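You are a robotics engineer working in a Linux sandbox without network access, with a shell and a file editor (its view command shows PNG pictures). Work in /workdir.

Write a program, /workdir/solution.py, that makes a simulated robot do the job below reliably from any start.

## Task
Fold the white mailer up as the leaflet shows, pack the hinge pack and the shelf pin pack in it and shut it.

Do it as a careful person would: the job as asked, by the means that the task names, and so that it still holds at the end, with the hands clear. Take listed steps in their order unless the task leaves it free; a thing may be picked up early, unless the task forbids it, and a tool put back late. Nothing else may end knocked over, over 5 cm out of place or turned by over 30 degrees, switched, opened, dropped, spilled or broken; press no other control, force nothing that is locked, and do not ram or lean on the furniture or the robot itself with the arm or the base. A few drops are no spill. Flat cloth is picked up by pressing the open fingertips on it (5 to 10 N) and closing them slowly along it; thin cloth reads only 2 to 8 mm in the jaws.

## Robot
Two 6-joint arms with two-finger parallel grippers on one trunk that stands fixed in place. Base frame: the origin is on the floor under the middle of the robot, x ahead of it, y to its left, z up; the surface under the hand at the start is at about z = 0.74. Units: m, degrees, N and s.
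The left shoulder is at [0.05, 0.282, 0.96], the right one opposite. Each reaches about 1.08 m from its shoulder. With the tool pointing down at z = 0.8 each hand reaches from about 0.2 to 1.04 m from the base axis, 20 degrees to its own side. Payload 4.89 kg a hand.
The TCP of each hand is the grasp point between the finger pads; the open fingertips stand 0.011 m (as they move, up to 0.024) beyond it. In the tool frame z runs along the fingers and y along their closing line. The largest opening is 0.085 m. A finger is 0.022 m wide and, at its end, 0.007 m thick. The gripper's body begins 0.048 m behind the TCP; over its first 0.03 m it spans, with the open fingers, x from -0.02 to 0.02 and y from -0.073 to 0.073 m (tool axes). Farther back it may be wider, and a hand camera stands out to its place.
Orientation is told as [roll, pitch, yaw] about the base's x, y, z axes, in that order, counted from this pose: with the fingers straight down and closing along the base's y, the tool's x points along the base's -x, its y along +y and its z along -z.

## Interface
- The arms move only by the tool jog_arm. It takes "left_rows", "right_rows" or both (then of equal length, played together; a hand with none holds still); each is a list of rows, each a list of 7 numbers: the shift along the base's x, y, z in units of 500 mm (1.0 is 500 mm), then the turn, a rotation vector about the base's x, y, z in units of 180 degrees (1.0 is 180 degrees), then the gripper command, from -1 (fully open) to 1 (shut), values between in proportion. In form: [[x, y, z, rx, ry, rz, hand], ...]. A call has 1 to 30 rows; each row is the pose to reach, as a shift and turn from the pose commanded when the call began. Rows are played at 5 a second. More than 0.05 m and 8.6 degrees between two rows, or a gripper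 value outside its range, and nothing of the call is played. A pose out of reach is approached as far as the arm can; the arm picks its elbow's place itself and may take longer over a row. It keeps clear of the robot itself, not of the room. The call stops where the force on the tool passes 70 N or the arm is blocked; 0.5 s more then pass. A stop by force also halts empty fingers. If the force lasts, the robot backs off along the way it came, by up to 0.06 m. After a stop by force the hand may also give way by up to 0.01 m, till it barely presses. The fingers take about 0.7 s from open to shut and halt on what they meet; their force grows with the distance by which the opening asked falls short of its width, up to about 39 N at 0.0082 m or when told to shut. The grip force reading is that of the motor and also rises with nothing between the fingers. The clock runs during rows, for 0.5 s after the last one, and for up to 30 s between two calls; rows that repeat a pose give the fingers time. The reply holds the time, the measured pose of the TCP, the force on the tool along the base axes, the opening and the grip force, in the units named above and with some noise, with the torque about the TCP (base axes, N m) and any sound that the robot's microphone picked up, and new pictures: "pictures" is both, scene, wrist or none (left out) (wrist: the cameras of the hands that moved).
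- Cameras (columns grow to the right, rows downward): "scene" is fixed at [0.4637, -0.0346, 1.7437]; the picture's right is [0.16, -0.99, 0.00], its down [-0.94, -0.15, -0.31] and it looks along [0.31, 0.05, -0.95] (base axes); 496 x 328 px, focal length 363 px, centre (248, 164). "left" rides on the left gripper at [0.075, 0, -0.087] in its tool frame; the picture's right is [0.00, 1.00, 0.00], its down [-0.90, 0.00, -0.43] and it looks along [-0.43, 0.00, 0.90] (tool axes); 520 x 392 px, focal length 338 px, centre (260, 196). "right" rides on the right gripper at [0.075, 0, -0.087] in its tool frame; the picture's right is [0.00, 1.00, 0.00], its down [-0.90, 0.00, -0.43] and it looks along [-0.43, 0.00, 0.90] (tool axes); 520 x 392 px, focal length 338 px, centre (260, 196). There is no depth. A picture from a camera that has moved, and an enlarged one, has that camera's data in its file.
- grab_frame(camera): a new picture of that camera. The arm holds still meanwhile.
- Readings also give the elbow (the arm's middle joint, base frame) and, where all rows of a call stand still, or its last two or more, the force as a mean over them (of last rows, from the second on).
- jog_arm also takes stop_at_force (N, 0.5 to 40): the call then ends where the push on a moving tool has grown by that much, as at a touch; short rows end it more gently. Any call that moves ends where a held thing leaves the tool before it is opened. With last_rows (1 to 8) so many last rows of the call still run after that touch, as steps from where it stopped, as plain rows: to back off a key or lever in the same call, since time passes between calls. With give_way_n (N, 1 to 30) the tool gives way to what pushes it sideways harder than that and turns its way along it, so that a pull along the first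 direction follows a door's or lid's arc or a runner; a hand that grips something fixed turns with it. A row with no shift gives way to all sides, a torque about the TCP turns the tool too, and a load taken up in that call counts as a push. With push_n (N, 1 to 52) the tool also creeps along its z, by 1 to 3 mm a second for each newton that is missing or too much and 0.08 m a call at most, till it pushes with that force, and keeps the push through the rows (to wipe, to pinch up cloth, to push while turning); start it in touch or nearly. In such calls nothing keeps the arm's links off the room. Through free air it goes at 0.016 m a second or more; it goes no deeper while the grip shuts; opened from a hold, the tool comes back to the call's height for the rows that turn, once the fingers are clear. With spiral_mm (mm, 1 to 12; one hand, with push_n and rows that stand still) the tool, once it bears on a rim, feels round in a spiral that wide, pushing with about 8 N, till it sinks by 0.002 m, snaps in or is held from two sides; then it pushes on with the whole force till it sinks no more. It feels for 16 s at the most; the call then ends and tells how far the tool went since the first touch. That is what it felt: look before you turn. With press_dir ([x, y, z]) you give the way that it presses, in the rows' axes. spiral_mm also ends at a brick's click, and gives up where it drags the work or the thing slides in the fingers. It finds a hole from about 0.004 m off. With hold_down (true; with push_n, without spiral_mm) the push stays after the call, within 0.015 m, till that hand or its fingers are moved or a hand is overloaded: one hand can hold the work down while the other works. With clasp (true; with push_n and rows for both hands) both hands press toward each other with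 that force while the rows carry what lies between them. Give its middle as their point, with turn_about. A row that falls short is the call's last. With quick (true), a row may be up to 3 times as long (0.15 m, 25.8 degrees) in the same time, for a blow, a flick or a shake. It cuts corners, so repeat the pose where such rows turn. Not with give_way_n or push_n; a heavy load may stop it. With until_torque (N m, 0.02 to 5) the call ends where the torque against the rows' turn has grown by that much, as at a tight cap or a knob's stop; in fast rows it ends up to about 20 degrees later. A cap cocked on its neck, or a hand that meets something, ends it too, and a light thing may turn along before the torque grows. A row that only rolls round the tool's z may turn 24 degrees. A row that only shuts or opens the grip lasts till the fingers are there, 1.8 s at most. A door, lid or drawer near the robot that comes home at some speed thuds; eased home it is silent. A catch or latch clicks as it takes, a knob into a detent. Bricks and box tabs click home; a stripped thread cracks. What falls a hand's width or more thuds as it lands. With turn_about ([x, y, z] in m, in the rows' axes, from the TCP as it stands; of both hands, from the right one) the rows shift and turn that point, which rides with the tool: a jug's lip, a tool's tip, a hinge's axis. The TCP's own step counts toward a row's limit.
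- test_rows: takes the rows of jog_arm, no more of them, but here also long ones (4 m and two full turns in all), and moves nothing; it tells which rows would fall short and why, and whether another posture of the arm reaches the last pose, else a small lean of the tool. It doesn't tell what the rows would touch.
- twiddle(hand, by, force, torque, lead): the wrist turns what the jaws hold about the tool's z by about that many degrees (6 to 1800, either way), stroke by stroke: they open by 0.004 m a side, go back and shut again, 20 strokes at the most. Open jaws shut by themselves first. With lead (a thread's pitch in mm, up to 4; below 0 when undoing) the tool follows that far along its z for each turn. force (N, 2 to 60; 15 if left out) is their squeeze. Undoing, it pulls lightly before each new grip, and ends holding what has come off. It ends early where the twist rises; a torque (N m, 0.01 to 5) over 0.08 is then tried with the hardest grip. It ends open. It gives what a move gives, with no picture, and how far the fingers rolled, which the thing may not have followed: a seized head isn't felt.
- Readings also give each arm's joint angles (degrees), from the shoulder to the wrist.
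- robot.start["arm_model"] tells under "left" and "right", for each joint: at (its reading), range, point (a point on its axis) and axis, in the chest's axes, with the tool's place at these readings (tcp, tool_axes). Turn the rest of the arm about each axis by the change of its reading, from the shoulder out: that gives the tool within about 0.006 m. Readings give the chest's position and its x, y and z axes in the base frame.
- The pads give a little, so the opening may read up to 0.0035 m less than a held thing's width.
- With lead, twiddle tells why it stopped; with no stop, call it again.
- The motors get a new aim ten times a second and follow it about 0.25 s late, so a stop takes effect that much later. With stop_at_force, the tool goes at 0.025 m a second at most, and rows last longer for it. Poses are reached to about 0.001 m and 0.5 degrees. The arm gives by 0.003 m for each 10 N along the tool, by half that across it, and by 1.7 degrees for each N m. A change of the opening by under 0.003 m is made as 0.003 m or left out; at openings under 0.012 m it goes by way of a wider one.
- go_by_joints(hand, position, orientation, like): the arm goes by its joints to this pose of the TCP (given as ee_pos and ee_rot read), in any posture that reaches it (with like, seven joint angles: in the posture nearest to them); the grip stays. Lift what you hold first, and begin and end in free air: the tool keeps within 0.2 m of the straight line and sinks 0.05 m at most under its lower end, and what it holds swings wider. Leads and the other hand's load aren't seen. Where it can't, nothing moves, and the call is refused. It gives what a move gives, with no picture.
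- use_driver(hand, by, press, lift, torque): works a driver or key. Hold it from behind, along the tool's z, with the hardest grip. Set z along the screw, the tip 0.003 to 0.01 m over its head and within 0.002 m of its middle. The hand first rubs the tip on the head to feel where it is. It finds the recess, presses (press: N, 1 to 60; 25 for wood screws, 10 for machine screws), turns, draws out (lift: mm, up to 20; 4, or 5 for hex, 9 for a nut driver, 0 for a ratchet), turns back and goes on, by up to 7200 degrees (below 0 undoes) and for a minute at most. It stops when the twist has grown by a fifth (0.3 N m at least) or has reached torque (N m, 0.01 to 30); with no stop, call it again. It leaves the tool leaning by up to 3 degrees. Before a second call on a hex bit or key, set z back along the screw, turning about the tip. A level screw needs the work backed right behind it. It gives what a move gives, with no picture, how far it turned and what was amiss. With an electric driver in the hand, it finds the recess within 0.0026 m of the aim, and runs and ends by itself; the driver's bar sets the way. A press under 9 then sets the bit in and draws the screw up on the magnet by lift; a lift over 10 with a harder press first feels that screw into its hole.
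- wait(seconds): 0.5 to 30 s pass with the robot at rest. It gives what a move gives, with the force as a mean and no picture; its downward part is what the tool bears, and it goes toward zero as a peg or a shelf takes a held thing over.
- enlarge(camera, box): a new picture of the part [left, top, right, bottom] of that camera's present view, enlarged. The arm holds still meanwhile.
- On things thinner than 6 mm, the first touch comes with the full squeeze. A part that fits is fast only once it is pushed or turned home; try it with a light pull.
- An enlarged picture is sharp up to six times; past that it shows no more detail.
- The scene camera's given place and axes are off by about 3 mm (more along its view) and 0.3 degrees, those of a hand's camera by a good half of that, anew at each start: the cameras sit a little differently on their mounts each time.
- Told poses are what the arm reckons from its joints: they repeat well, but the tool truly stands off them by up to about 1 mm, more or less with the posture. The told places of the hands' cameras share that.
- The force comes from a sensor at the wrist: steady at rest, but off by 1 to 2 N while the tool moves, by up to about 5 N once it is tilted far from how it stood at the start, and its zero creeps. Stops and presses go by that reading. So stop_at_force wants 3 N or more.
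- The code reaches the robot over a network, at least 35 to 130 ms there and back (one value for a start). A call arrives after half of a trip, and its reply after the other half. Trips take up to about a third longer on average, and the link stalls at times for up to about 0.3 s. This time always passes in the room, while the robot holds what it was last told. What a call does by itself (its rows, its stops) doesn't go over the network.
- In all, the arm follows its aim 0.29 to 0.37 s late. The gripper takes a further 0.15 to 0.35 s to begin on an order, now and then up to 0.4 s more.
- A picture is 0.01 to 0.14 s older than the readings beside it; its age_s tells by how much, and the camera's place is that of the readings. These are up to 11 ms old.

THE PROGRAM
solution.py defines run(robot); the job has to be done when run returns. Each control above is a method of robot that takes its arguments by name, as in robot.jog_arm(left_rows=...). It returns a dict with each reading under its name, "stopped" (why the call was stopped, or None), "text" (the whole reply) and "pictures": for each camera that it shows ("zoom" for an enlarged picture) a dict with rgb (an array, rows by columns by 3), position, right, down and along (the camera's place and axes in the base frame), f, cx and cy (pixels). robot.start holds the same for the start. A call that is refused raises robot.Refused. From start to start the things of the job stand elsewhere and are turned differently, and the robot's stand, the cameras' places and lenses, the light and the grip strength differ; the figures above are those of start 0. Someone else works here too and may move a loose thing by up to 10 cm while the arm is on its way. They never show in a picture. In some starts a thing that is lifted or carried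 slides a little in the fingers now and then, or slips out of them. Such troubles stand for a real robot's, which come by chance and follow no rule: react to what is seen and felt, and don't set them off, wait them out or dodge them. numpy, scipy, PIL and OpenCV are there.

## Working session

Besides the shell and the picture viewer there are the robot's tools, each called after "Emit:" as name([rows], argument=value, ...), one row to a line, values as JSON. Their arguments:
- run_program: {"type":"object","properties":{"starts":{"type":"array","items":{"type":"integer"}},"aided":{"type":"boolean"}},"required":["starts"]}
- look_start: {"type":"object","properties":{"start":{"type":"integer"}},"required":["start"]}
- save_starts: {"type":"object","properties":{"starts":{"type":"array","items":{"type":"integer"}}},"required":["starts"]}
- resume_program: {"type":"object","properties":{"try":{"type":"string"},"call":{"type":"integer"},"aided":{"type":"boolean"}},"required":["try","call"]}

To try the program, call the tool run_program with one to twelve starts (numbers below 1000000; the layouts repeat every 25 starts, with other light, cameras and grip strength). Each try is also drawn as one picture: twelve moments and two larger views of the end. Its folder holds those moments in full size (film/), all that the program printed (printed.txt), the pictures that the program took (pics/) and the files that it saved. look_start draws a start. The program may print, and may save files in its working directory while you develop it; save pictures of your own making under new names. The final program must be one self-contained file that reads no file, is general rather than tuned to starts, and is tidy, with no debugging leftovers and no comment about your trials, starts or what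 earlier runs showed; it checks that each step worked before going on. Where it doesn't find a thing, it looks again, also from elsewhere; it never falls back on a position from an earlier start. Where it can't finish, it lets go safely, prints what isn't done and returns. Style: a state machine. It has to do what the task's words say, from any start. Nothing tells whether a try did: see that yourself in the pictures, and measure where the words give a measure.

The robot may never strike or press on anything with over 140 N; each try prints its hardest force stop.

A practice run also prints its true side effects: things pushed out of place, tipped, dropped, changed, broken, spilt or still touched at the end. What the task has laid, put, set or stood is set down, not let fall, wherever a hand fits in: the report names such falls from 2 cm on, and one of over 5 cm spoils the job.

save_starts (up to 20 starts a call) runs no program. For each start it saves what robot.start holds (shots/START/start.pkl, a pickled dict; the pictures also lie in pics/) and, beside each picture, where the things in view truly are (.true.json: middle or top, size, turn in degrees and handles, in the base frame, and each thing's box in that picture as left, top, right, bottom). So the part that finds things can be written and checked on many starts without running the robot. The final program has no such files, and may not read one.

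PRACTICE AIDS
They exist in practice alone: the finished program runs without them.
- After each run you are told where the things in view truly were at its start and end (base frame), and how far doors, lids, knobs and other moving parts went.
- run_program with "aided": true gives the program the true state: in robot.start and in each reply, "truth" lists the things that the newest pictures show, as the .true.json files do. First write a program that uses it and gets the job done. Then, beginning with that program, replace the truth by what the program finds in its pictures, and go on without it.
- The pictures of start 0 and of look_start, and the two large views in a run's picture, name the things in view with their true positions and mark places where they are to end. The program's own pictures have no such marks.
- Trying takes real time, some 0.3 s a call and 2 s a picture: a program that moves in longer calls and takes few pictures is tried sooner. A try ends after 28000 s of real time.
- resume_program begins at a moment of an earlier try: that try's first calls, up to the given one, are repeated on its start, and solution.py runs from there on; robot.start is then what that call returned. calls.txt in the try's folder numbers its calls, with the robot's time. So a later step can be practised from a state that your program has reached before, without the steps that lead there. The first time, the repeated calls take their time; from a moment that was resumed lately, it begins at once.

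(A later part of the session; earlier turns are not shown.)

```bash
cd /workdir && cat src/e_job.py
```

```text
# ---------------------------------------------------------------- the job

OVERHANGING, SETTLED = 68, 100      # from the table's edge to the middle of the base, at first and later
FARTHEST = 775                      # the x up to which a hand gets behind the box
PACK_PLACES = {'hinge pack': V(-28, 4, CARD), 'shelf pin pack': V(29, 4, CARD)}
SIDE_FOLDS = ('outer wall', 'wall top', 'inner wall')


class Job:
    """Each state looks at what is still to do, does a part of it, and names the next state."""

    def __init__(self, robot):
        self.arms = Arms(robot)
        self.z, self.edge, self.ends = TABLE_Z, None, {}
        self.table_colours, self.mounts = {}, {}
        self.mailer, self.packs, self.packed = None, {}, set()
        self.views, self.doubtful, self.fixed = [], [], set()
        self.tries = {}

    # ------------------------------------------------------------ looking

    def view(self, camera, box=None):
        if box is None:
            picture = self.arms.call('grab_frame', camera=camera)['pictures'][camera]
        else:
            picture = self.arms.call('enlarge', camera=camera, box=box)['pictures']['zoom']
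        view = View(camera, picture, self.arms.grippers(camera), self.table_colours.get(camera))
        view.remount(self.mounts.get(camera, np.zeros(6)))
        self.table_colours.setdefault(camera, view.table_colour)
        return view

    def raise_hands(self, goals):
        """Lifts the hands over everything on the table and takes them to their goals."""
        arms, ways = self.arms, {}
        height = 250 if self.mailer and self.mailer.get('back wall') > 5 else 60
        for s in goals:
            u, v, z = arms.pose(s)[0]
            ways[s] = [to((u, v, z + 50)), to((u, v, max(z + 50, height)), RX(20) @ DOWN)] if z < height - 10 else []
        try:
            arms.move_both({s: ways[s] + [goal] for s, goal in goals.items()})
        except OutOfReach:
            for s, goal in goals.items():
                for waypoint in ways[s] + [goal]:
                    with suppress(OutOfReach):
                        arms.move(s, [waypoint])

    def look(self, eye, target, roll=0):
        """Both hands' views; eye and target are those of the right hand, and the left one mirrors them."""
        self.raise_hands({s: looking(V(*eye) * (s, 1, 1), V(*target) * (s, 1, 1), roll * s) for s in SIDES})
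        return [self.view(side) for side in SIDES.values()]

    def at_table(self, x=0):
        self.arms.work_at((x, 0, self.z), -90)

    def at_mailer(self):
        self.arms.work_at(self.mailer.origin(), self.mailer.yaw)

    def overview(self):
        """The fixed camera's view, with the arms out of its way."""
        self.at_table()
        self.raise_hands({s: to((480 * s, 380, 300), DOWN, 0) for s in SIDES})
        return self.view('scene')

    def on_table(self, x, y):
        """Whether a place is on the table and not in the box."""
        c, s = cos_sin(self.mailer.yaw)
        dx, dy = x - self.mailer.x, y - self.mailer.y
        in_box = (abs(c * dx + s * dy) < HALF_WIDTH) & (abs(c * dy - s * dx) < HALF_DEPTH) & bool(self.fixed)
        return (x > self.edge) & (x < self.edge + 560) & (y < self.ends[-1]) & (y > -self.ends[1]) & ~in_box

    def look_at_mailer(self, attempt):
        """One hand looks from nearer the robot than the other, so that no wall is edge-on to both."""
        if self.mailer.get('back wall') > 5:
            self.at_mailer()
            eyes = (((-130, -250, 350), (130, -120, 380)), ((-200, -110, 450), (200, -260, 420)))[attempt]
            goals = {s: looking(V(*eye), (10 * s, 10, 40)) for s, eye in zip(SIDES, eyes)}
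        else:
            self.at_table(self.edge + OVERHANGING)
            eye = ((120, -30, 430), (200, -90, 470))[attempt]
            goals = {s: looking(V(*eye) * (s, 1, 1), (20 * s, 60, 0)) for s in SIDES}
        self.raise_hands(goals)
        return [self.view(side) for side in SIDES.values()]

    def inspect(self):
        """Measures the mailer anew, unless nothing has been touched since the last look."""
        for attempt in range(0 if self.views else 2):
            views = self.look_at_mailer(attempt)
            found = recognise(views, self.mailer, self.doubtful, self.fixed)
            if found:
                self.mailer, self.views, self.doubtful = found, views, []
                break
        if not self.views:
            raise Failed('the mailer is not seen where it should be')
        self.at_mailer()
        return self.mailer

    def begin(self, task, limit=4, folds=None):
        """Counts a try at a task, and notes the angles that it should leave."""
        self.tries[task] = self.tries.get(task, 0) + 1
        if self.tries[task] > limit:
            raise GivenUp(f'{task} did not succeed in {limit} tries')
        self.views = []
        if folds:
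            self.mailer, self.doubtful = self.mailer.changed(folds), list(folds)

    def fix(self, creases):
        """Notes that these creases are locked at a right angle."""
        self.fixed.update(creases)
        self.mailer = self.mailer.changed(dict.fromkeys(self.fixed, 90))
        self.doubtful = [name for name in self.doubtful if name not in self.fixed]

    def seek_pack(self, name):
        """Looks for a pack all over the table: with the fixed camera, then with those of the hands."""
        scene = self.overview()
        for spot in find_spots(scene, self.z, self.on_table):
            half = V(90, 60) * scene.f / np.linalg.norm(spot - scene.eye)
            middle = np.clip(scene.project(spot), half, 2 * scene.centre - half)
            self.note_packs([self.view('scene', [*map(float, middle - half), *map(float, middle + half)])])
            if len(self.packs) + len(self.packed) == len(PACKS):
                return
        self.at_table(self.edge)
        for u, v in ((400, 90), (400, 270), (140, 270), (140, 90)):
            if name not in self.packs:
                self.note_packs(self.look((u, min(v - 110, FARTHEST - 30 - self.edge), 370), (u, v, 0)))
        if name not in self.packs:
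            raise Failed(f'the {name} is not seen on the table')

    def note_packs(self, views):
        for name in PACKS:
            for view in views:
                if name not in self.packs and name not in self.packed:
                    pack = find_pack(view, name, self.z, self.on_table)
                    if pack:
                        self.packs[name] = pack

    # ------------------------------------------------------------ handling the packs

    def grasp_for(self, s, pack, any_way):
        """A grip within reach: (yaw of its frame, tilt, width). It is across the pack unless any_way allows more."""
        heading = np.degrees(np.arctan2(pack.foot[1] + 330 * s, pack.foot[0]))
        for quarter in (0, 1) if any_way else (0,):
            yaw = heading - 90 + wrap(pack.yaw + 90 * quarter - heading, 180)
            self.arms.work_at(pack.foot, yaw)
            for tilt in (15, 30):
                tip, axes, *_ = self.grip(tilt)
                if self.arms.reaches(s, [to(tip - 130 * axes[:, 2], axes), to(tip + (0, 6, 0)), to(tip + (0, 6, 35))]):
                    return yaw, tilt, pack.size[1 - quarter]
        return None

    @staticmethod
    def grip(tilt, lift=0, opening=None):
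        """The hand round a pack whose foot is at the origin, or so far above it."""
        axes = RX(tilt) @ DOWN
        return to(V(0, 2, bulk(axes) + 4.5 + lift), axes, opening)

    def pick(self, s, name, any_way):
        """Lifts a pack, looking at it twice on the way down; gives the grip's tilt and width."""
        arms, pack = self.arms, self.packs.pop(name)
        grasp = self.grasp_for(s, pack, any_way)
        if not grasp:
            raise Failed(f'the {name} is out of reach')
        yaw, tilt, width = grasp
        tip, axes, *_ = self.grip(tilt)
        arms.move(s, [to(tip + (0, -60, 240), axes, WIDE)])
        for distance in (130, 50):
            arms.move(s, [to(tip - distance * axes[:, 2])])
            seen = find_pack(self.view(SIDES[s]), name, self.z, self.on_table)
            if not seen or np.linalg.norm(seen.foot - pack.foot) > 25 or abs(wrap(seen.yaw - pack.yaw, 180)) > 20:
                if seen:
                    self.packs[name] = seen
                raise Failed(f'the {name} is no longer where it was')
            yaw, pack = yaw + wrap(seen.yaw - pack.yaw, 180), seen
            arms.work_at(pack.foot, yaw)
        opening = min(WIDE, width + 26)
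        arms.move(s, [to(tip + (0, -3, 22), axes, opening)] + STILL)
        if arms.move(s, [to(tip)], stop_at_force=8):
            raise Failed(f'the fingers met something beside the {name}')
        arms.move(s, [to(opening=width - 4), to(), to(opening=0)] + STILL * 3)
        self.carry(s, name, width, [self.grip(tilt, 25)])
        return tilt, width

    def carry(self, s, name, width, waypoints):
        for way in (None, waypoints):
            if way:
                self.arms.move(s, way, 150)
            if abs(self.arms.opening(s) - width + 1) > 6:
                raise Failed(f'the {name} is not between the fingers')

    def set_down(self, s, name, tilt, width):
        """Lowers the pack on to the origin until it bears there, and lets go."""
        arms = self.arms
        self.carry(s, name, width, [self.grip(tilt, 14)])
        arms.move(s, [self.grip(tilt, -4)], stop_at_force=4)
        tip, axes, _ = arms.pose(s)
        arms.move(s, [to(opening=width + 8)] + STILL * 3)
        arms.move(s, [to(tip - 30 * axes[:, 2], speed=80), to(tip - 90 * axes[:, 2])])

    def move_aside(self, name):
        """Lays a pack beside the place of work, lengthwise along x."""
        s = -1 if self.packs[name].foot[1] > 0 else 1
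        place = self.free_place(s, name)
        tilt, width = self.pick(s, name, any_way=True)
        self.arms.work_at(place, -90 if width < PACKS[name][0] else -90 - 90 * s)
        self.carry(s, name, width, [self.grip(tilt, 25)])
        self.set_down(s, name, tilt, width)
        seen = find_pack(self.view(SIDES[s]), name, self.z, self.on_table)
        if seen:
            self.packs[name] = seen

    def swept_outline(self):
        """Points of the mailer's outline on its way to the place of work."""
        axes, shifts = self.mailer.placed()
        outline = np.einsum('kij,kj->ki', axes[RIM_PANEL, :, :2], RIM_PLACE) + shifts[RIM_PANEL]
        return np.vstack([outline + t * self.way_to_edge() for t in np.linspace(0, 1, 6)])[:, :2]

    def way_to_edge(self):
        middle = self.mailer.origin() + RZ(self.mailer.yaw) @ BLANK_MIDDLE
        return V(self.edge + OVERHANGING + BLANK_MIDDLE[1], 0, self.z) - middle

    def in_the_way(self, place, margin):
        return (abs(place[1]) < 290 + margin and place[0] < self.edge + 420
                or np.linalg.norm(self.swept_outline() - place[:2], axis=1).min() < margin)

    def free_place(self, s, name):
        for out in (385, 420, 455, 490):
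            for back in (110, 170, 230, 60):
                place = V(self.edge + back, -s * out, self.z)
                if (out < self.ends[s] - 50 and not self.in_the_way(place, 75)
                        and all(np.linalg.norm(pack.foot - place) > 110
                                for pack in self.packs.values() if pack.name != name)):
                    return place
        raise Failed('there is no free place for a pack')

    # ------------------------------------------------------------ the states

    def survey(self):
        self.begin('finding the mailer and the table')
        views = [self.overview()]
        if self.tries['finding the mailer and the table'] > 1:
            views = self.look((150, 520, 500), (50, 700, 0))
        guesses = search_mailer(views, Mailer(760, 0, -90, self.z), 270, 180, 14)
        guesses = [fit_mailer(views, guess, {'x': 20, 'y': 20, 'yaw': 10}, (6, 3, 2)) for guess in guesses]
        self.mailer = max(guesses, key=lambda guess: surplus(views, guess))
        edge = find_table_edge(views[0], self.z)
        if surplus(views, self.mailer) < 30 or edge is None:
            raise Failed('the mailer or the edge of the table is not seen')
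        self.at_table(edge)
        sides = self.look((400, 30, 430), (400, 85, 0))
        edges = [find_table_edge(view, self.z, edge - 70, edge + 80) for view in sides]
        if None in edges or np.ptp(edges) > 10:
            raise Failed('the edge of the table is not seen from both hands')
        self.edge = np.mean(edges)
        self.ends = {s: find_table_end(view, self.z, self.edge, s) for s, view in zip(SIDES, sides)}
        self.note_packs(sides)
        return self.make_room

    def make_room(self):
        for name in PACKS:
            if name not in self.packs:
                self.begin('finding the packs', 8)
                self.seek_pack(name)
        for name, pack in self.packs.items():
            if self.in_the_way(pack.foot, 60):
                self.begin(f'moving the {name} aside', 6)
                self.move_aside(name)
                return self.make_room
        return self.align

    def align(self):
        """Slides the blank under two fingertips until its front wall overhangs the table's edge."""
        arms, mailer = self.arms, self.inspect()
        way, twist = self.way_to_edge(), wrap(-90 - mailer.yaw)
        if abs(twist) < 2 and abs(way[0]) < 4 and abs(way[1]) < 15:
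            return self.back_wall if self.mounts else self.calibrate
        self.begin('sliding the blank to the edge', 20)
        # The fingers slip on the card, so it follows them by about half.
        twist = np.clip(twist / 0.45, -120, 120) if np.linalg.norm(way) < 70 else 0
        way *= min(1 / 0.55, 90 / np.linalg.norm(way))
        middle, apart = (V(0, 0, 0), 125) if mailer.get('back wall') > 20 else (BLANK_MIDDLE, 90)
        arms.work_at(mailer.origin() + RZ(mailer.yaw) @ middle, -90)
        axes = {s: RY(22 * s) @ RX(12) @ DOWN for s in SIDES}
        on_card = CARD + bulk(axes[1])

        def finger(s, part, z):
            return way @ arms.axes * (part - 0.22) + RZ(twist * (part - 0.5)) @ V(apart * s, 0, 0) + (0, 0, z)

        arms.move_both({s: [to(finger(s, 0, 60), axes[s], 0), to(finger(s, 0, on_card + 3))] for s in SIDES})
        arms.move_both({s: STILL * 4 for s in SIDES}, push_n=6, press_dir=[0, 0, -1])
        heights = {s: arms.tip(s)[2] for s in SIDES}
        parts = np.linspace(0, 1, int(abs(twist) / 12) + 3)[1:]
        arms.move_both({s: [to(finger(s, part, heights[s])) for part in parts] + STILL for s in SIDES}, 60,
                       push_n=6, press_dir=[0, 0, -1])
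        arms.move_both({s: [to(arms.pose(s)[0] + (0, 0, 20))] for s in SIDES})
        yaw = mailer.yaw + 0.45 * twist
        x, y, _ = arms.origin + 0.55 * way - RZ(yaw) @ middle
        self.mailer = mailer.changed({'x': x, 'y': y, 'yaw': yaw})
        return self.align

    def calibrate(self):
        """The flat blank, seen from two places by each hand, shows how the cameras really sit."""
        self.inspect()
        views = self.views + self.look((230, 40, 270), (120, 40, 0), 80)
        mounts = dict.fromkeys(SIDES.values())
        mailer = fit_mailer(views, self.mailer, {'x': 20, 'y': 20, 'yaw': 10}, mounts=mounts)
        expected, seen = agreement(views, mailer)
        if seen < 0.85 * expected:
            self.begin('checking the cameras')
            return self.align
        self.mailer, self.mounts = mailer, mounts
        edges = [find_table_edge(view, self.z, self.edge - 25, self.edge + 25) for view in views]
        self.edge = np.median([edge for edge in edges if edge] or [self.edge])
        return self.back_wall

    def overhangs(self):
        return abs(self.mailer.x - self.edge - OVERHANGING) < 8 and abs(wrap(self.mailer.yaw + 90)) < 5

    def back_wall(self):
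        angle = self.inspect().get('back wall')
        if angle > 65:
            return self.front_wall
        if angle < 12 and not self.overhangs():
            return self.align
        self.begin('raising the back wall', folds={'back wall': 80})
        self.mailer.angles.setdefault('lid', 0)
        fold_back_wall(self.arms, angle)
        return self.back_wall

    def front_wall(self):
        angle = self.inspect().get('front wall')
        if angle > 62:
            return self.ears
        if angle < 25 and not self.overhangs():
            return self.align
        self.begin('raising the front wall', folds={'front wall': 80})
        fold_front_wall(self.arms, angle)
        return self.front_wall

    def hold_front_wall(self, s, y=None):
        """Takes the mailer by its front wall, and brings it back from the table's edge to where both hands reach it."""
        mailer = self.mailer
        place = mailer.changed({'x': min(self.edge + SETTLED, FARTHEST), 'yaw': np.clip(mailer.yaw, -93, -87),
                                'y': np.clip(mailer.y, -15, 15) if y is None else y})
        take_front_wall(self.arms, s, mailer.get('front wall'), 33 if self.packed else 26, place)
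        self.mailer = place

    def slide_box(self, y):
        self.begin('sliding the box', 6)
        s = -1 if y > self.mailer.y else 1
        self.hold_front_wall(s, y)
        leave_front_wall(self.arms, s)

    def ears(self):
        mailer = self.inspect()
        for s in (1, -1):
            ears = {f'{SIDES[s]} {name} ear': end for name, end in (('back', 1), ('front', -1))}
            ears = {name: end for name, end in ears.items() if mailer.get(name) < 72}
            if ears:
                self.begin(f'folding the {SIDES[s]} ears in', folds=dict.fromkeys(ears, 90))
                self.hold_front_wall(-s)
                for end in ears.values():
                    fold_ear(self.arms, s, end, 90 - mailer.get('back wall') if end > 0 else 0)
                leave_front_wall(self.arms, -s)
                return self.ears
        return self.side_walls

    def side_walls(self):
        arms, mailer = self.arms, self.inspect()
        loose = [s for s in (1, -1) if f'{SIDES[s]} inner wall' not in self.fixed
                 or mailer.get(f'{SIDES[s]} outer wall') < 80]
        if not loose:
            self.fix(name for name in PANELS if name.endswith(('wall', 'ear')))
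            return self.pack
        self.begin('folding the side walls', folds={f'{SIDES[s]} {name}': 90 for s in loose for name in SIDE_FOLDS})
        self.fixed -= set(self.doubtful)
        s = loose[0]
        if len(loose) == 2:
            self.hold_front_wall(s)
            square_walls(arms, -s)
            leave_front_wall(arms, s)
        else:
            arms.move(-s, [to((-EAR_CREASE * s, -40, 100), ASTRIDE, 26)])
            take_side_wall(arms, -s)
        for s in loose:
            raise_side(arms, s)
            lock_side(arms, s)
            self.fix([f'{SIDES[s]} wall top', f'{SIDES[s]} inner wall'])
            self.mailer = self.mailer.changed({'front wall': 90, 'back wall': 90})
            if s != loose[-1]:
                take_side_wall(arms, s)
            leave_side_wall(arms, -s)
        leave_side_wall(arms, s)
        return self.side_walls

    def pack(self):
        arms, mailer = self.arms, self.inspect()
        self.packed = {name for name in PACKS if max(area_in_box(view, name, mailer) for view in self.views) > 200}
        for name, place in PACK_PLACES.items():
            if name in self.packed:
                self.packs.pop(name, None)
                continue
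            if name not in self.packs:
                self.begin('finding the packs', 8)
                self.seek_pack(name)
                return self.pack
            y = self.packs[name].foot[1]
            s = -1 if y > mailer.y else 1
            if abs(y - mailer.y) < 190:
                self.slide_box(y + 210 * s)
                return self.pack
            self.begin(f'packing the {name}', 6)
            tilt, width = self.pick(s, name, any_way=False)
            arms.work_at(mailer.origin() + RZ(mailer.yaw) @ place, mailer.yaw)
            tip, axes, *_ = self.grip(tilt)
            beside = 170 * s - place[0]
            self.carry(s, name, width, [to(tip + (beside + 30 * s, -12, 25), axes), to(tip + (beside, -12, 70))])
            self.carry(s, name, width, [to(tip + (0, -5, 70)), to(tip + (0, 0, 60))])
            self.set_down(s, name, tilt, width)
            return self.pack
        return self.flaps

    def flaps(self):
        arms, mailer = self.arms, self.inspect()
        lid = mailer.get('back wall') + mailer.get('lid') - 90
        for s in (1, -1):
            name = f'{SIDES[s]} lid wing'
            if mailer.get(name) < 86:
                self.begin(f'folding the {name}', folds={name: 95})
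                self.hold_front_wall(-s)
                fold_wing(arms, s, lid)
                leave_front_wall(arms, -s)
                return self.flaps
        if mailer.get('tuck flap') < 50:
            self.begin('folding the tuck flap', folds={'tuck flap': 63})
            self.hold_front_wall(1)
            fold_tuck_flap(arms, lid, mailer.get('tuck flap'))
            leave_front_wall(arms, 1)
            return self.flaps
        return self.shut

    def shut(self):
        lid = self.inspect().get('lid')
        if lid > 85:
            return None
        if lid < 20 and (abs(self.mailer.y) > 30 or self.mailer.x > FARTHEST + 10 or abs(self.mailer.yaw + 90) > 6):
            self.slide_box(0)
            return self.shut
        self.begin('shutting the lid', folds={'lid': 91, 'tuck flap': 88})
        shut_lid(self.arms, lid)
        return self.shut

    # ------------------------------------------------------------ the machine

    def let_go(self):
        """Opens the fingers a little and draws both hands back along them."""
        arms = self.arms
        for s in SIDES:
            arms.follow(s)
            tip, axes, _ = arms.pose(s)
            if tip[2] < 240:
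                try:
                    arms.move(s, [to(opening=min(WIDE, arms.opening(s) + 20))] + STILL * 2
                              + [to(tip - 70 * axes[:, 2], speed=100)])
                except Failed as trouble:
                    print(f'While letting go, {trouble}.')

    def work(self):
        state, troubles = self.survey, 0
        while state:
            try:
                state = state()
            except Failed as trouble:
                troubles += 1
                print(f'In "{state.__name__}", {trouble}.')
                self.let_go()
                self.views = []
                if troubles > 14:
                    raise GivenUp('too many steps went wrong')


def run(robot):
    job = Job(robot)
    try:
        job.work()
        print('The mailer is folded, packed and shut.')
    except GivenUp as reason:
        print(f'The job is not done: {reason}.')
```

```bash
cd /workdir && cat src/b_vision.py && cat dev/overlay.py dev/dry.py dev/x1.py
```

```text
# ---------------------------------------------------------------- seeing

class View:
    """A picture with its camera's place; the pixels that show a gripper are marked as hidden."""

    def __init__(self, camera, picture, grippers=(), table_colour=None):
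        self.camera = camera
        self.rgb = picture['rgb'].astype(np.float32)
        self.told_eye = 1000 * V(*picture['position'])
        self.told_axes = V(picture['right'], picture['down'], picture['along'])
        self.f, self.centre = picture['f'], V(picture['cx'], picture['cy']) - 0.5
        self.remount(np.zeros(6))
        self.hidden = np.zeros(self.rgb.shape[:2], np.float32)
        for corners in grippers:
            if ((corners - self.eye) @ self.axes[2]).max() > 25:
                cv2.fillConvexPoly(self.hidden, cv2.convexHull(self.project(corners).astype(np.int32)), 1)
        self.table_colour = self.measure_table_colour() if table_colour is None else table_colour
        red, _, blue = self.table_colour
        # Nil on the table, in its shadows and on the card's brown cut edges; positive on white card.
        self.pale = cv2.GaussianBlur(self.rgb[..., 2] - blue / red * self.rgb[..., 0], (0, 0), 0.7)
        smooth = cv2.GaussianBlur(self.rgb, (0, 0), 1.0)
        self.white = np.clip(self.pale / (smooth[..., 0] + 25) * 9 - 0.6, 0, 1) * (smooth[..., 0] > 0.45 * red)
        self.white = self.white.astype(np.float32)
        self.full_step = max(12.0, 0.33 * (1 - blue / red) * red)

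    def remount(self, error):
        """Corrects the camera's place by a shift (mm) and a turn (degrees) in its own axes."""
        self.eye = self.told_eye + error[:3] @ self.told_axes
        self.axes = Rotation.from_rotvec(np.radians(error[3:])).as_matrix() @ self.told_axes

    def project(self, points):
        d = (points - self.eye) @ self.axes.T
        return self.centre + self.f * d[..., :2] / np.maximum(d[..., 2:], 10)

    def rays(self, pixels):
        return np.concatenate([(pixels - self.centre) / self.f, np.ones_like(pixels[..., :1])], -1) @ self.axes

    def on_plane(self, pixels, z):
        rays = self.rays(pixels)
        return self.eye + rays * (z - self.eye[2]) / np.minimum(rays[..., 2:], -1e-3)

    def sample(self, image, pixels, outside=0.0):
        grid = pixels.astype(np.float32).reshape(-1, pixels.shape[-2], 2)
        values = cv2.remap(image, grid, None, cv2.INTER_LINEAR, borderValue=(outside,) * 3)
        return values.reshape(pixels.shape[:-1] + image.shape[2:])

    def shows(self, pixels):
        return self.sample(self.hidden, pixels, 1.0) < 0.1

    def from_above(self, xs, ys, z):
        """The pixels under a grid of places on a level plane."""
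        x, y = np.meshgrid(xs, ys, indexing='ij')
        return self.project(np.stack([x, y, np.full(x.shape, z)], -1))

    def measure_table_colour(self):
        """The colour of the warm-toned part of the surface in front of the robot."""
        pixels = self.from_above(np.arange(700, 1000, 6), np.arange(-420, 420, 6), TABLE_Z)
        colours = self.sample(self.rgb, pixels)[self.shows(pixels)] + 1
        if len(colours) < 200:
            colours = self.rgb.reshape(-1, 3) + 1
        colours = colours[colours[:, 0] > 0.4 * np.median(colours[:, 0])]
        warmth = np.log(colours[:, 0] / colours[:, 2])
        return np.median(colours[warmth > np.percentile(warmth, 85) - 0.15], 0)


class Rim:
    """The borders of the mailer's white faces that a view must show as a step from pale to not pale."""

    def __init__(self, view, mailer):
        self.view = view
        axes, shifts = mailer.placed()
        eyes = np.einsum('kji,kj->ki', axes, view.eye - shifts)
        self.panel, self.normal = RIM_PANEL, RIM_NORMAL
        self.flat = np.c_[RIM_PLACE, CARD * (eyes[RIM_PANEL, 2] > CARD / 2)]
        pixels, across = self.project(mailer)
        gaze = eyes[RIM_PANEL] - self.flat
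        distance = np.linalg.norm(gaze, axis=1)
        facing, on_cut = abs(gaze[:, 2]) / distance, (gaze * RIM_NORMAL).sum(1) / distance
        unhidden = self.depth(pixels, axes, eyes) > distance - 1
        free_behind = np.all([np.isinf(self.depth(pixels + k * across, axes, eyes)) for k in (3, 6)], 0)
        cut_shows = RIM_CUT & (on_cut * CARD * view.f / distance > 1.2)
        keep = (unhidden & (facing > 0.17) & (free_behind | cut_shows)
                & view.shows(pixels - 4 * across) & view.shows(pixels + 4 * across))
        self.panel, self.normal, self.flat = RIM_PANEL[keep], RIM_NORMAL[keep], self.flat[keep]
        self.outline = free_behind[keep]

    def depth(self, pixels, axes, eyes):
        """How far the nearest panel is along each pixel's ray."""
        rays = self.view.rays(pixels)
        rays /= np.linalg.norm(rays, axis=1, keepdims=True)
        nearest = np.full(len(rays), np.inf)
        for panel, panel_axes, eye in zip(PANELS.values(), axes, eyes):
            local = rays @ panel_axes
            t = (CARD / 2 - eye[2]) / (local[:, 2] + 1e-9)
            hit = (t > 0) & inside(eye[:2] + local[:, :2] * t[:, None], panel[3])
            nearest[hit] = np.minimum(nearest[hit], t[hit])
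        return nearest

    def points(self, placed, offset=0.0):
        axes, shifts = placed
        return np.einsum('kij,kj->ki', axes[self.panel], self.flat + offset) + shifts[self.panel]

    def project(self, mailer):
        """Each border point's pixel, and the direction in the picture that leads off its face."""
        placed = mailer.placed()
        pixels, along, out = (self.view.project(self.points(placed, offset))
                              for offset in (0.0, np.cross(self.normal, (0, 0, 1)), self.normal))
        across = (along - pixels)[:, ::-1] * (1, -1)
        across *= np.sign((across * (out - pixels)).sum(1, keepdims=True))
        return pixels, across / (np.linalg.norm(across, axis=1, keepdims=True) + 1e-9)

    def match(self, mailer, reach):
        """The step next to each border point, within reach pixels: its pixel, direction and strength (0 to 1)."""
        pixels, across = self.project(mailer)
        if not len(pixels):
            return pixels, across, np.zeros(0)
        offsets = np.arange(-reach - 2, reach + 2.1, 0.5)
        lines = pixels[:, None] + offsets[:, None] * across[:, None]
        aside = across[:, None, ::-1] * (1, -1)
        profile = np.mean([self.view.sample(self.view.pale, lines + k * aside) for k in (-2, -1, 0, 1, 2)], 0)
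        step = (profile[:, :-6] - profile[:, 6:]) / self.view.full_step * self.view.shows(lines[:, 3:-3])
        before, here, after, offsets = step[:, :-2], step[:, 1:-1], step[:, 2:], offsets[4:-4]
        peaks = np.where((here >= before) & (here > after), np.clip(here, 0, 1), 0)
        best = np.arange(len(step)), np.argmax(peaks * (1 - 0.5 * abs(offsets) / reach), 1)
        bend = np.minimum(before[best] - 2 * here[best] + after[best], -1e-6)
        shift = offsets[best[1]] + 0.5 * np.clip((before[best] - after[best]) / (2 * bend), -1, 1)
        return pixels + shift[:, None] * across, across, np.clip(peaks[best] * 2 - 0.3, 0, 1)


def agreement(views, mailer, reach=2):
    """How many border points should show, and how many do."""
    strengths = np.concatenate([Rim(view, mailer).match(mailer, reach)[2] for view in views])
    return len(strengths), strengths.sum()


def fit_mailer(views, mailer, spreads, reaches=(12, 8, 4, 2), mounts=None):
    """Fits the numbers named in spreads, each held near its given value by its spread.

    With mounts (camera -> error), the errors of the cameras' places are fitted as well.
    """
    names, cameras = list(spreads), list(mounts or ())
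    given = V(*map(mailer.get, names), *[0] * 6 * len(cameras))
    spread = V(*spreads.values(), *[1.5, 1.5, 2.5, 0.2, 0.2, 0.2] * len(cameras))

    def apply(values):
        for camera, error in zip(cameras, values[len(names):].reshape(-1, 6)):
            mounts[camera] = error
        for view in views:
            if view.camera in cameras:
                view.remount(mounts[view.camera])
        return mailer.changed(dict(zip(names, values)))

    def misses(values):
        placed = apply(values).placed()
        return np.concatenate([((rim.view.project(rim.points(placed)) - found) * across).sum(1)
                               for rim, (found, across, _) in zip(rims, matches)])

    values = given.copy()
    for reach in np.repeat(reaches, 2):
        now = apply(values)
        rims = [Rim(view, now) for view in views]
        matches = [rim.match(now, reach) for rim in rims]
        strength = np.concatenate([match[2] for match in matches])
        first = misses(values)
        slopes = np.array([misses(values + step) - first for step in 0.01 * np.eye(len(values))]).T / 0.01
        change = np.zeros(len(values))
        for scale in reach * V(1, 0.6, 0.4, 0.3, 0.3):
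            weight = 0.5 * strength / (1 + ((first + slopes @ change) / scale) ** 2) ** 2
            change = np.linalg.solve(slopes.T * weight @ slopes + np.diag(spread ** -2),
                                     (given - values) / spread ** 2 - slopes.T @ (weight * first))
        values += change
    return apply(values)


def search_mailer(views, mailer, span, yaw_span, step, count=4):
    """The places within span of the given one where the outline best parts white from not white."""
    shifts = np.stack(np.meshgrid(*[np.arange(-span, span + 1, step)] * 2, [0]), -1).reshape(-1, 3)
    yaws = np.arange(-yaw_span, yaw_span + 1, step / 2)
    scores = np.zeros((len(yaws), len(shifts)))
    for view in views:
        rim = Rim(view, mailer)
        for sign in (-1, 1) if rim.outline.any() else ():
            points = rim.points(mailer.placed(), sign * step * rim.normal)[rim.outline][::2] - mailer.origin()
            white = np.where(view.hidden > 0, 0.5, view.white).astype(np.float32)
            for i, yaw in enumerate(yaws):
                pixels = view.project(mailer.origin() + shifts[:, None] + points @ RZ(yaw).T)
                scores[i] -= sign * view.sample(white, pixels, 0.5).sum(1)
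    found = []
    for _ in range(count):
        i, j = np.unravel_index(np.argmax(scores), scores.shape)
        found.append(mailer.changed({'x': mailer.x + shifts[j, 0], 'y': mailer.y + shifts[j, 1],
                                     'yaw': wrap(mailer.yaw + yaws[i])}))
        scores[np.ix_(abs(wrap(yaws - yaws[i])) < 1.2 * step,
                      np.linalg.norm(shifts - shifts[j], axis=1) < 2.2 * step)] = -np.inf
    return found


def surplus(views, mailer, reach=2):
    """By how much the border points that show outweigh those that are missing."""
    expected, seen = agreement(views, mailer, reach)
    return seen - 0.6 * expected


def straight_steps(view, pixels, width):
    """For each row of a grid of pixels, how strong a change of colour runs along all of it."""
    tone = np.log(view.sample(view.rgb, pixels) + 6)
    tone = np.dstack([tone[..., 1], 2 * (tone[..., 1] - tone[..., 0]), tone[..., 1] - tone[..., 2]])
    known = view.shows(pixels) & (view.sample(view.white, pixels) < 0.9)
    steps = np.zeros(len(pixels))
    for row in range(width, len(pixels) - width):
        usable = known[row - width:row + width + 1].all(0)
        if usable.sum() > 0.2 * len(usable):
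            change = tone[row + 1:row + width + 1, usable].mean(0) - tone[row - width:row, usable].mean(0)
            steps[row] = np.linalg.norm(np.median(change, 0))
    return steps


def find_table_edge(view, z, nearest=420, farthest=800):
    """The x of the table top's near edge, or None."""
    xs = np.arange(nearest, farthest, 1.0)
    steps = straight_steps(view, view.from_above(xs, np.arange(-480, 480, 4.0), z), 8)
    row = np.argmax(steps)
    near = slice(max(row - 4, 0), row + 5)
    return np.average(xs[near], weights=steps[near] ** 4) if steps[row] > 0.12 else None


def find_table_end(view, z, edge, s):
    """How far the table top is seen to reach to the side s."""
    ys = np.arange(300, 700, 3.0)
    pixels = view.from_above(np.arange(edge + 20, edge + 300, 4.0), -s * ys, z).swapaxes(0, 1)
    ends = (straight_steps(view, pixels, 3) > 0.12) | (view.shows(pixels).mean(1) < 0.2)
    return ys[np.argmax(ends)] if ends.any() else ys[-1]


class Pack:
    """A pack lying on a level surface; size is its length, width and height as it lies."""

    def __init__(self, name, size, x, y, yaw, z):
        self.name, self.size, self.yaw = name, size, yaw
        self.foot = V(x, y, z)

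    def corners(self):
        unit = V(*[(a, b, c) for a in (-0.5, 0.5) for b in (-0.5, 0.5) for c in (0, 1)])
        return self.foot + unit * self.size @ RZ(self.yaw).T


def find_spots(view, z, wanted, count=6):
    """The wanted places on the table that look most like a small thing lying there."""
    xs, ys = np.arange(400, 1200, 4.0), np.arange(-700, 700, 4.0)
    pixels = view.from_above(xs, ys, z + 12)
    tone = np.log((view.sample(view.rgb, pixels) + 10) / (view.table_colour + 10))
    tone = np.uint8(np.clip(128 + 60 * np.dstack([tone[..., 1], 2 * (tone[..., 0] - tone[..., 2])]), 0, 255))
    around = np.dstack([cv2.medianBlur(np.ascontiguousarray(tone[..., k]), 41) for k in (0, 1)])
    contrast = np.minimum(np.linalg.norm(tone.astype(float) - around, axis=2), 30) * view.shows(pixels)
    x, y = np.meshgrid(xs, ys, indexing='ij')
    score = (cv2.GaussianBlur(contrast, (0, 0), 3) - cv2.GaussianBlur(contrast, (0, 0), 12)) * wanted(x, y)
    spots = []
    for _ in range(count):
        best = np.unravel_index(np.argmax(score), score.shape)
        spots.append(V(x[best], y[best], z + 12))
        score[np.hypot(x - x[best], y - y[best]) < 55] = -np.inf
    return spots


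def pack_colour(view, name):
    """How much of the pack's colour each pixel has (1 is just enough): orange for hinges, teal for shelf pins."""
    red, green, blue = np.log((cv2.GaussianBlur(view.rgb, (0, 0), 0.6) + 12) / (view.table_colour + 12)).transpose(2, 0, 1)
    if name == 'hinge pack':
        amount = (2 * red - green - blue) / 0.27 * (red > -1.2)
    else:
        amount = (green - red) / 0.36 * (blue - green < 0.5) * (green > -1.3)
    return amount * (view.hidden == 0)


def pack_patches(view, name, scale):
    """The pixels of each patch of the pack's colour, with the white label that it frames; scale is pixels to the mm."""
    amount = pack_colour(view, name)
    gap = 2 * int(3 * scale) + 3
    count, patches = cv2.connectedComponents(cv2.dilate(np.uint8(amount > 1), np.ones((gap, gap), np.uint8)))
    _, labels, sizes, _ = cv2.connectedComponentsWithStats(np.uint8((view.white > 0.7) & (view.hidden == 0)))
    small = np.flatnonzero(sizes[:, cv2.CC_STAT_AREA] < 3000 * scale ** 2)
    for number in np.flatnonzero(np.bincount(patches[amount > 1.5], minlength=count) > 60 * scale ** 2):
        patch = patches == number
        framed = np.isin(labels, np.intersect1d(labels[patch], small))
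        yield np.argwhere(patch & (amount > 1) | framed)[:, ::-1].astype(float)


def find_pack(view, name, z, wanted):
    """The pack, if its outline fits round a patch of its colour at a wanted place; else None."""
    size = PACKS[name]
    scale = view.f / np.linalg.norm(view.on_plane(view.centre * (1, 0.7), z) - view.eye)
    directions = V(*[cos_sin(angle) for angle in range(0, 360, 10)]).T
    best, least_miss = None, 4.0
    for pixels in pack_patches(view, name, scale):
        x, y, _ = view.on_plane((pixels.min(0) + pixels.max(0)) / 2, z + size[2] / 2)
        if not wanted(x, y):
            continue
        extent = np.sort(pixels @ directions, 0)[-2] + 0.5
        for lying, doubt in ((size, 0), (size[[0, 2, 1]], 1)):
            def misses(place):
                return ((view.project(Pack(name, lying, *place, z).corners()) @ directions).max(0) - extent) / scale

            for yaw in (0, 60, 120):
                fit = least_squares(misses, (x, y, yaw), loss='soft_l1', max_nfev=25)
                miss = np.mean(abs(fit.fun)) + doubt
                if miss < least_miss:
                    best, least_miss = Pack(name, lying, *fit.x, z), miss
    return best


def area_in_box(view, name, mailer):
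    """How many square mm of the pack's colour show through the mouth of the open box."""
    mouth = np.stack(np.meshgrid(np.arange(-84, 85, 2), np.arange(-44, 45, 2), [LID_CREASE[2]]), -1).reshape(-1, 3)
    tone = np.log(view.sample(view.rgb, view.project(mailer.origin() + mouth @ RZ(mailer.yaw).T)) + 12)
    red, green, blue = (tone - np.median(tone, 0)).T
    return 4 * np.sum(red - blue > 0.55 if name == 'hinge pack' else green - red > 0.3)


def recognise(views, mailer, doubtful, fixed):
    """The mailer as the views show it, or None. Doubtful creases may be at any angle; fixed ones are as given."""
    place = {'x': 15, 'y': 15, 'yaw': 5}
    folds = {name: 4 for name in mailer.angles if name not in fixed}

    def refine(guess):
        guess = fit_mailer(views, guess, place, (12, 6))
        for name in doubtful:
            trials = [guess.changed({name: angle}) for angle in (guess.get(name), *range(0, 111, 5))]
            scores = V(*[surplus(views, trial, 3) for trial in trials])
            scores[0] += 4
            guess = trials[np.argmax(scores)]
        return fit_mailer(views, guess, {**place, **folds}, (6, 3, 2))

    def share(guess):
        expected, seen = agreement(views, guess)
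        return seen / max(expected, 70)

    found = [refine(mailer)]
    if share(found[0]) < 0.9:
        found += map(refine, search_mailer(views, mailer, 40, 12, 8, 2))
    if max(map(share, found)) < 0.75:
        found += map(refine, search_mailer(views, mailer, 120, 40, 10))
    best = max(found, key=lambda guess: surplus(views, guess))
    return best if share(best) > 0.7 else None
import builtins, pickle, sys, os
np.set_printoptions(precision=1, suppress=True, linewidth=200)
def log(*a):
    with open('log.txt','a') as f: builtins.print(*a,file=f)
def print(*a):
    log('PRINT',*a); builtins.print(*a)
TRUTH={}; SEEN=[]; COUNT=[0]; PICS=[0]
def _note(r):
    if 'truth' in r:
        SEEN[:]=[t['name'].replace('white mailer','').strip() for t in r['truth']]
        for n,t in zip(SEEN,r['truth']): TRUTH[n]=t
def _short(n): return ''.join(x[0] for x in n.split()) if n!='lid' else 'lid'
def true_pose():
    t=TRUTH.get('')
    if t is None: return None
    return V(*t['centre'])*1000,t['yaw'],'' in SEEN
def _ang(self):
    o=' '.join(f"{_short(n)}={TRUTH[n]['now']:.0f}" for n in sorted(SEEN) if 'now' in TRUTH[n] and abs(TRUTH[n]['now'])>0.4)
    p=true_pose()
    if p and p[2]:
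        d=(p[0]-self.origin)@self.axes; o+=f" @{d[0]:.0f},{d[1]:.0f},{d[2]:.0f} y{p[1]:.0f}"+(f" tilt{TRUTH['']['tilt']}" if TRUTH[''].get('tilt') else '')
    return o
_call=Arms.call
def _logged(self,control,**k):
    if not COUNT[0]: _note(self.robot.start)
    r=_call(self,control,**k); _note(r); COUNT[0]+=1
    f=sys._getframe(1); where=[]
    while f:
        if f.f_code.co_name not in ('move','move_both','<dictcomp>','<listcomp>','wait') and len(where)<2: where.append(f'{f.f_code.co_name}:{f.f_lineno}')
        f=f.f_back
    g=lambda v:','.join(f'{x:.1f}' for x in v)
    if control in ('jog_arm','wait'):
        hs=[s for s in SIDES if SIDES[s]+'_rows' in k or np.linalg.norm(self.reply[SIDES[s]+'_contact_force'])>7]
        log(f"[{COUNT[0]} {r['clock']:.0f}s {'<'.join(where)}]",*[f"{SIDES[s][0]}:{g(self.tip(s))} F {g(V(*r[SIDES[s]+'_contact_force'])@self.axes)} w{self.opening(s):.1f}" for s in hs],'|',_ang(self),*(['STOP',r['stopped'][:70]] if r['stopped'] else []),*(['HEARD',r['heard']] if r.get('heard') else []),*(['FELLSHORT'] if 'fell short' in r['text'] or 'short by' in r['text'] else []))
    if control=='test_rows': log(f"[{COUNT[0]} test_rows]",{k:v for k,v in r.items() if k!='truth'} if 'VERB' in globals() else r['text'][:100])
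    if control in ('grab_frame','enlarge'):
        PICS[0]+=1
        with open(f'v{PICS[0]:03d}.pkl','wb') as fh: pickle.dump(dict(camera=k['camera'],control=control,picture=r['pictures']['zoom' if control=='enlarge' else k['camera']],grippers=self.grippers(k['camera']),truth={n:TRUTH[n] for n in SEEN},known=dict(TRUTH),where=where,call=COUNT[0]),fh)
    return r
Arms.call=_logged
USE_TRUTH=False
_recognise=recognise
def true_mailer(m):
    t=TRUTH.get(''); ang=dict(m.angles)
    for n in PANELS:
        if n in FRESH and 'now' in TRUTH[n] and (n in ang or abs(TRUTH[n]['now'])>3): ang[n]=TRUTH[n]['now']
    if '' not in FRESH: return Mailer(m.x,m.y,m.yaw,m.z,ang)
    return Mailer(t['centre'][0]*1000,t['centre'][1]*1000,t['yaw'],m.z,ang)
FRESH=set()
_view=Job.view
def _v(self,camera,box=None):
    v=_view(self,camera,box)
    if camera!='right': FRESH.clear()
    FRESH.update(SEEN); v.number=PICS[0]; return v
Job.view=_v
def recognise(views,mailer,doubtful,fixed):
    m=_recognise(views,mailer,doubtful,fixed); t=true_mailer(m or mailer)
    with open('looks.txt','a') as f: f.write(repr(dict(views=[v.number for v in views],guess=(float(mailer.x),float(mailer.y),float(mailer.yaw),float(mailer.z),{k:float(v) for k,v in mailer.angles.items()}),doubtful=list(doubtful),fixed=sorted(fixed),true=(float(t.x),float(t.y),float(t.yaw),float(t.z),{k:float(v) for k,v in t.angles.items()}),fresh=sorted(FRESH),mounts={k:[float(x) for x in v] for k,v in JOB[0].mounts.items()},colours={k:[float(x) for x in v] for k,v in JOB[0].table_colours.items()}))+'\n')
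    if m is None: log('LOOK',[v.number for v in views],'none')
    else:
        e,n=agreement(views,m)
        log('LOOK',[v.number for v in views],f'{n/e:.2f}/{e} err',V(m.x-t.x,m.y-t.y,wrap(m.yaw-t.yaw)),'guess',V(mailer.x-t.x,mailer.y-t.y,wrap(mailer.yaw-t.yaw)),*[f'{_short(k)}={m.get(k):.0f}/{t.get(k):.0f}' for k in t.angles if k in doubtful or abs(m.get(k)-t.get(k))>3],'' if '' in FRESH else 'nobase')
    return t if USE_TRUTH and mailer.angles else m
_find_pack=find_pack
def find_pack(view,name,z,wanted):
    p=_find_pack(view,name,z,wanted); t=TRUTH.get(name)
    if p or name in SEEN: log('PACK',name[:5],view.number,'none' if p is None else (p.foot[:2]-1000*V(*t['centre'][:2]) if t else '?',t and round(float(wrap(p.yaw-t['yaw'],180)),1),float(p.size[2])),t and (t['centre'],t['yaw'],t.get('tilt')))
    return p
JOB=[None]
_begin=Job.begin
def _b(self,task,*a,**k):
    JOB[0]=self; log('BEGIN',task,'call',COUNT[0])
    with open(f'state{COUNT[0]:03d}.txt','w') as f: f.write(repr(dump(self)))
    return _begin(self,task,*a,**k)
Job.begin=_b
def dump(j):
    m=j.mailer; L=lambda v:[float(x) for x in v]
    return dict(edge=j.edge and float(j.edge),ends={k:float(v) for k,v in j.ends.items()},colours={k:L(v) for k,v in j.table_colours.items()},mounts={k:L(v) for k,v in j.mounts.items()},
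      mailer=m and (float(m.x),float(m.y),float(m.yaw),float(m.z),{k:float(v) for k,v in m.angles.items()}),packs={k:(L(p.size),*L(p.foot[:2]),float(p.yaw),float(p.foot[2])) for k,p in j.packs.items()},packed=sorted(j.packed),fixed=sorted(j.fixed))
def restore(j,d):
    JOB[0]=j; j.edge=d['edge']; j.ends=d['ends']; j.table_colours={k:np.float32(v) for k,v in d['colours'].items()}; j.mounts={k:V(*v) for k,v in d['mounts'].items()}
    j.mailer=Mailer(*d['mailer']); j.packs={k:Pack(k,V(*p[0]),*p[1:]) for k,p in d['packs'].items()}; j.packed=set(d['packed']); j.fixed=set(d['fixed'])
"""dry run of the fold motions: reach per call"""
import sys
for f in ('a_geo','b_vision','c_arms','d_folds','e_job'): exec(compile(open(f'/workdir/src/{f}.py').read(),f,'exec'))
np.set_printoptions(precision=0,suppress=True,linewidth=200)
def ik(s,tcp,R):
    s=-s; o=V(60,420*s,960)
    P5=tcp-R[:,2]*242; d=P5-o; r=np.hypot(*d[:2])
    az=np.arctan2(d[1],d[0])+s*np.arcsin(min(1,133.3/r))
    f=V(np.cos(az),np.sin(az),0); n=V(-f[1],f[0],0)
    c=np.cross(R[:,2],n); sing=np.degrees(np.arcsin(min(1,np.linalg.norm(c)))); a5=c/np.linalg.norm(c)
    P4=P5-99.7*a5; e=P4-o; D=np.hypot(e@f,e[2])
    j7=np.degrees(np.arctan2(np.cross(-a5,R[:,0])@-R[:,2],-a5@R[:,0]))
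    return D,sing,j7,P4
class Dry(Arms):
    def __init__(self):
        self.origin,self.axes=V(0,0,TABLE_Z),RZ(-90); self.clicks=0; self.fake=None
        self.aim={s:(V(600,-250*s,1000),TOOL_AT_ZERO,0) for s in SIDES}; self.rec=[]
    def measured(self,s): return self.aim[s][:2]
    def opening(self,s):
        return {'take_front_wall':3,'square_walls':5,'take_side_wall':9,'lock_side':9,'fold_tuck_flap':3}.get(sys._getframe(1).f_code.co_name,self.aim[s][2])
    def wait(self,t): pass
    def move_both(self,ways,speed=220,**o):
        f=sys._getframe(1)
        while f.f_code.co_name in('move','hold_down','lift_off'): f=f.f_back
        self.clicks+=1
        for s,w in ways.items():
            p=self.path(s,w,speed); k=[ik(s,*q[:2]) for q in p]
            i=int(np.argmax([x[0] for x in k]))
            self.rec.append((f'{f.f_code.co_name}:{f.f_lineno}',s,k[i][0],min(x[0] for x in k),min(x[1] for x in k),max(abs(x[2]) for x in k),self.local(*p[i])[0],p))
            self.aim[s]=p[-1]
def flow(edge,y=0):
    j=Job.__new__(Job); a=j.arms=Dry(); j.z=740; j.edge=edge; j.view=lambda c:None; j.packed=set()
    j.mailer=Mailer(edge+OVERHANGING,y,-90)
    def look(flat=False):
        j.look_at_mailer(0); j.at_mailer()
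    look(); j.look((230,40,270),(120,40,0),80); j.at_mailer()
    fold_back_wall(a,0); j.mailer.angles['back wall']=80; look()
    fold_back_wall(a,40); look()
    fold_front_wall(a,0); j.mailer.angles['front wall']=80; look()
    for s in (1,-1):
        j.hold_front_wall(-s); fold_ear(a,s,1,10); fold_ear(a,s,-1,0); leave_front_wall(a,-s); look()
    j.hold_front_wall(1); square_walls(a,-1); leave_front_wall(a,1)
    for s in (1,-1):
        raise_side(a,s); lock_side(a,s)
        if s==1: take_side_wall(a,s)
        leave_side_wall(a,-s)
    leave_side_wall(a,-1); look()
    for s in (1,-1):
        j.hold_front_wall(-s); fold_wing(a,s,0); leave_front_wall(a,-s); look()
    j.hold_front_wall(1); fold_tuck_flap(a,0,0); leave_front_wall(a,1); look()
    shut_lid(a,0); look()
    j.look_at_mailer(1)
    return a
if __name__=='__main__':
    for edge,y in ((700,0),(700,25),(700,-25),(500,0)):
        print('edge',edge,y); seen=set()
        for w,s,D,Dm,sing,j7,tip,_ in flow(edge,y).rec:
            if (D>790 or Dm<250 or sing<15 or j7>165) and (w,s,round(D)) not in seen: seen.add((w,s,round(D))); print(f'  {w} {SIDES[s]} D={D:.0f} Dmin={Dm:.0f} sing={sing:.0f} j7={j7:.0f} at',tip)
def run(robot):
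    job=Job(robot); restore(job,STATE); arms=job.arms; job.at_mailer()
    for du in (0,30,60):
      for tilt,az in ((48,-135),(42,-135),(55,-135),(48,-120),(48,-150),(40,-115)):
        axes=leaning(tilt,az); tip=behind_front_wall(0)[0]+(du,0,-4)
        w=[to((-45+du,-138,70),axes,0),to((tip[0]-8,-138,tip[2])),to(tip)]
        r=arms.call('test_rows',left_rows=arms.rows(-1,arms.path(-1,w,5000,5000)))
        builtins.print(du,tilt,az,r['text'][:230 if (du,tilt,az)==(0,48,-135) else 110].replace('\n',' '))
```

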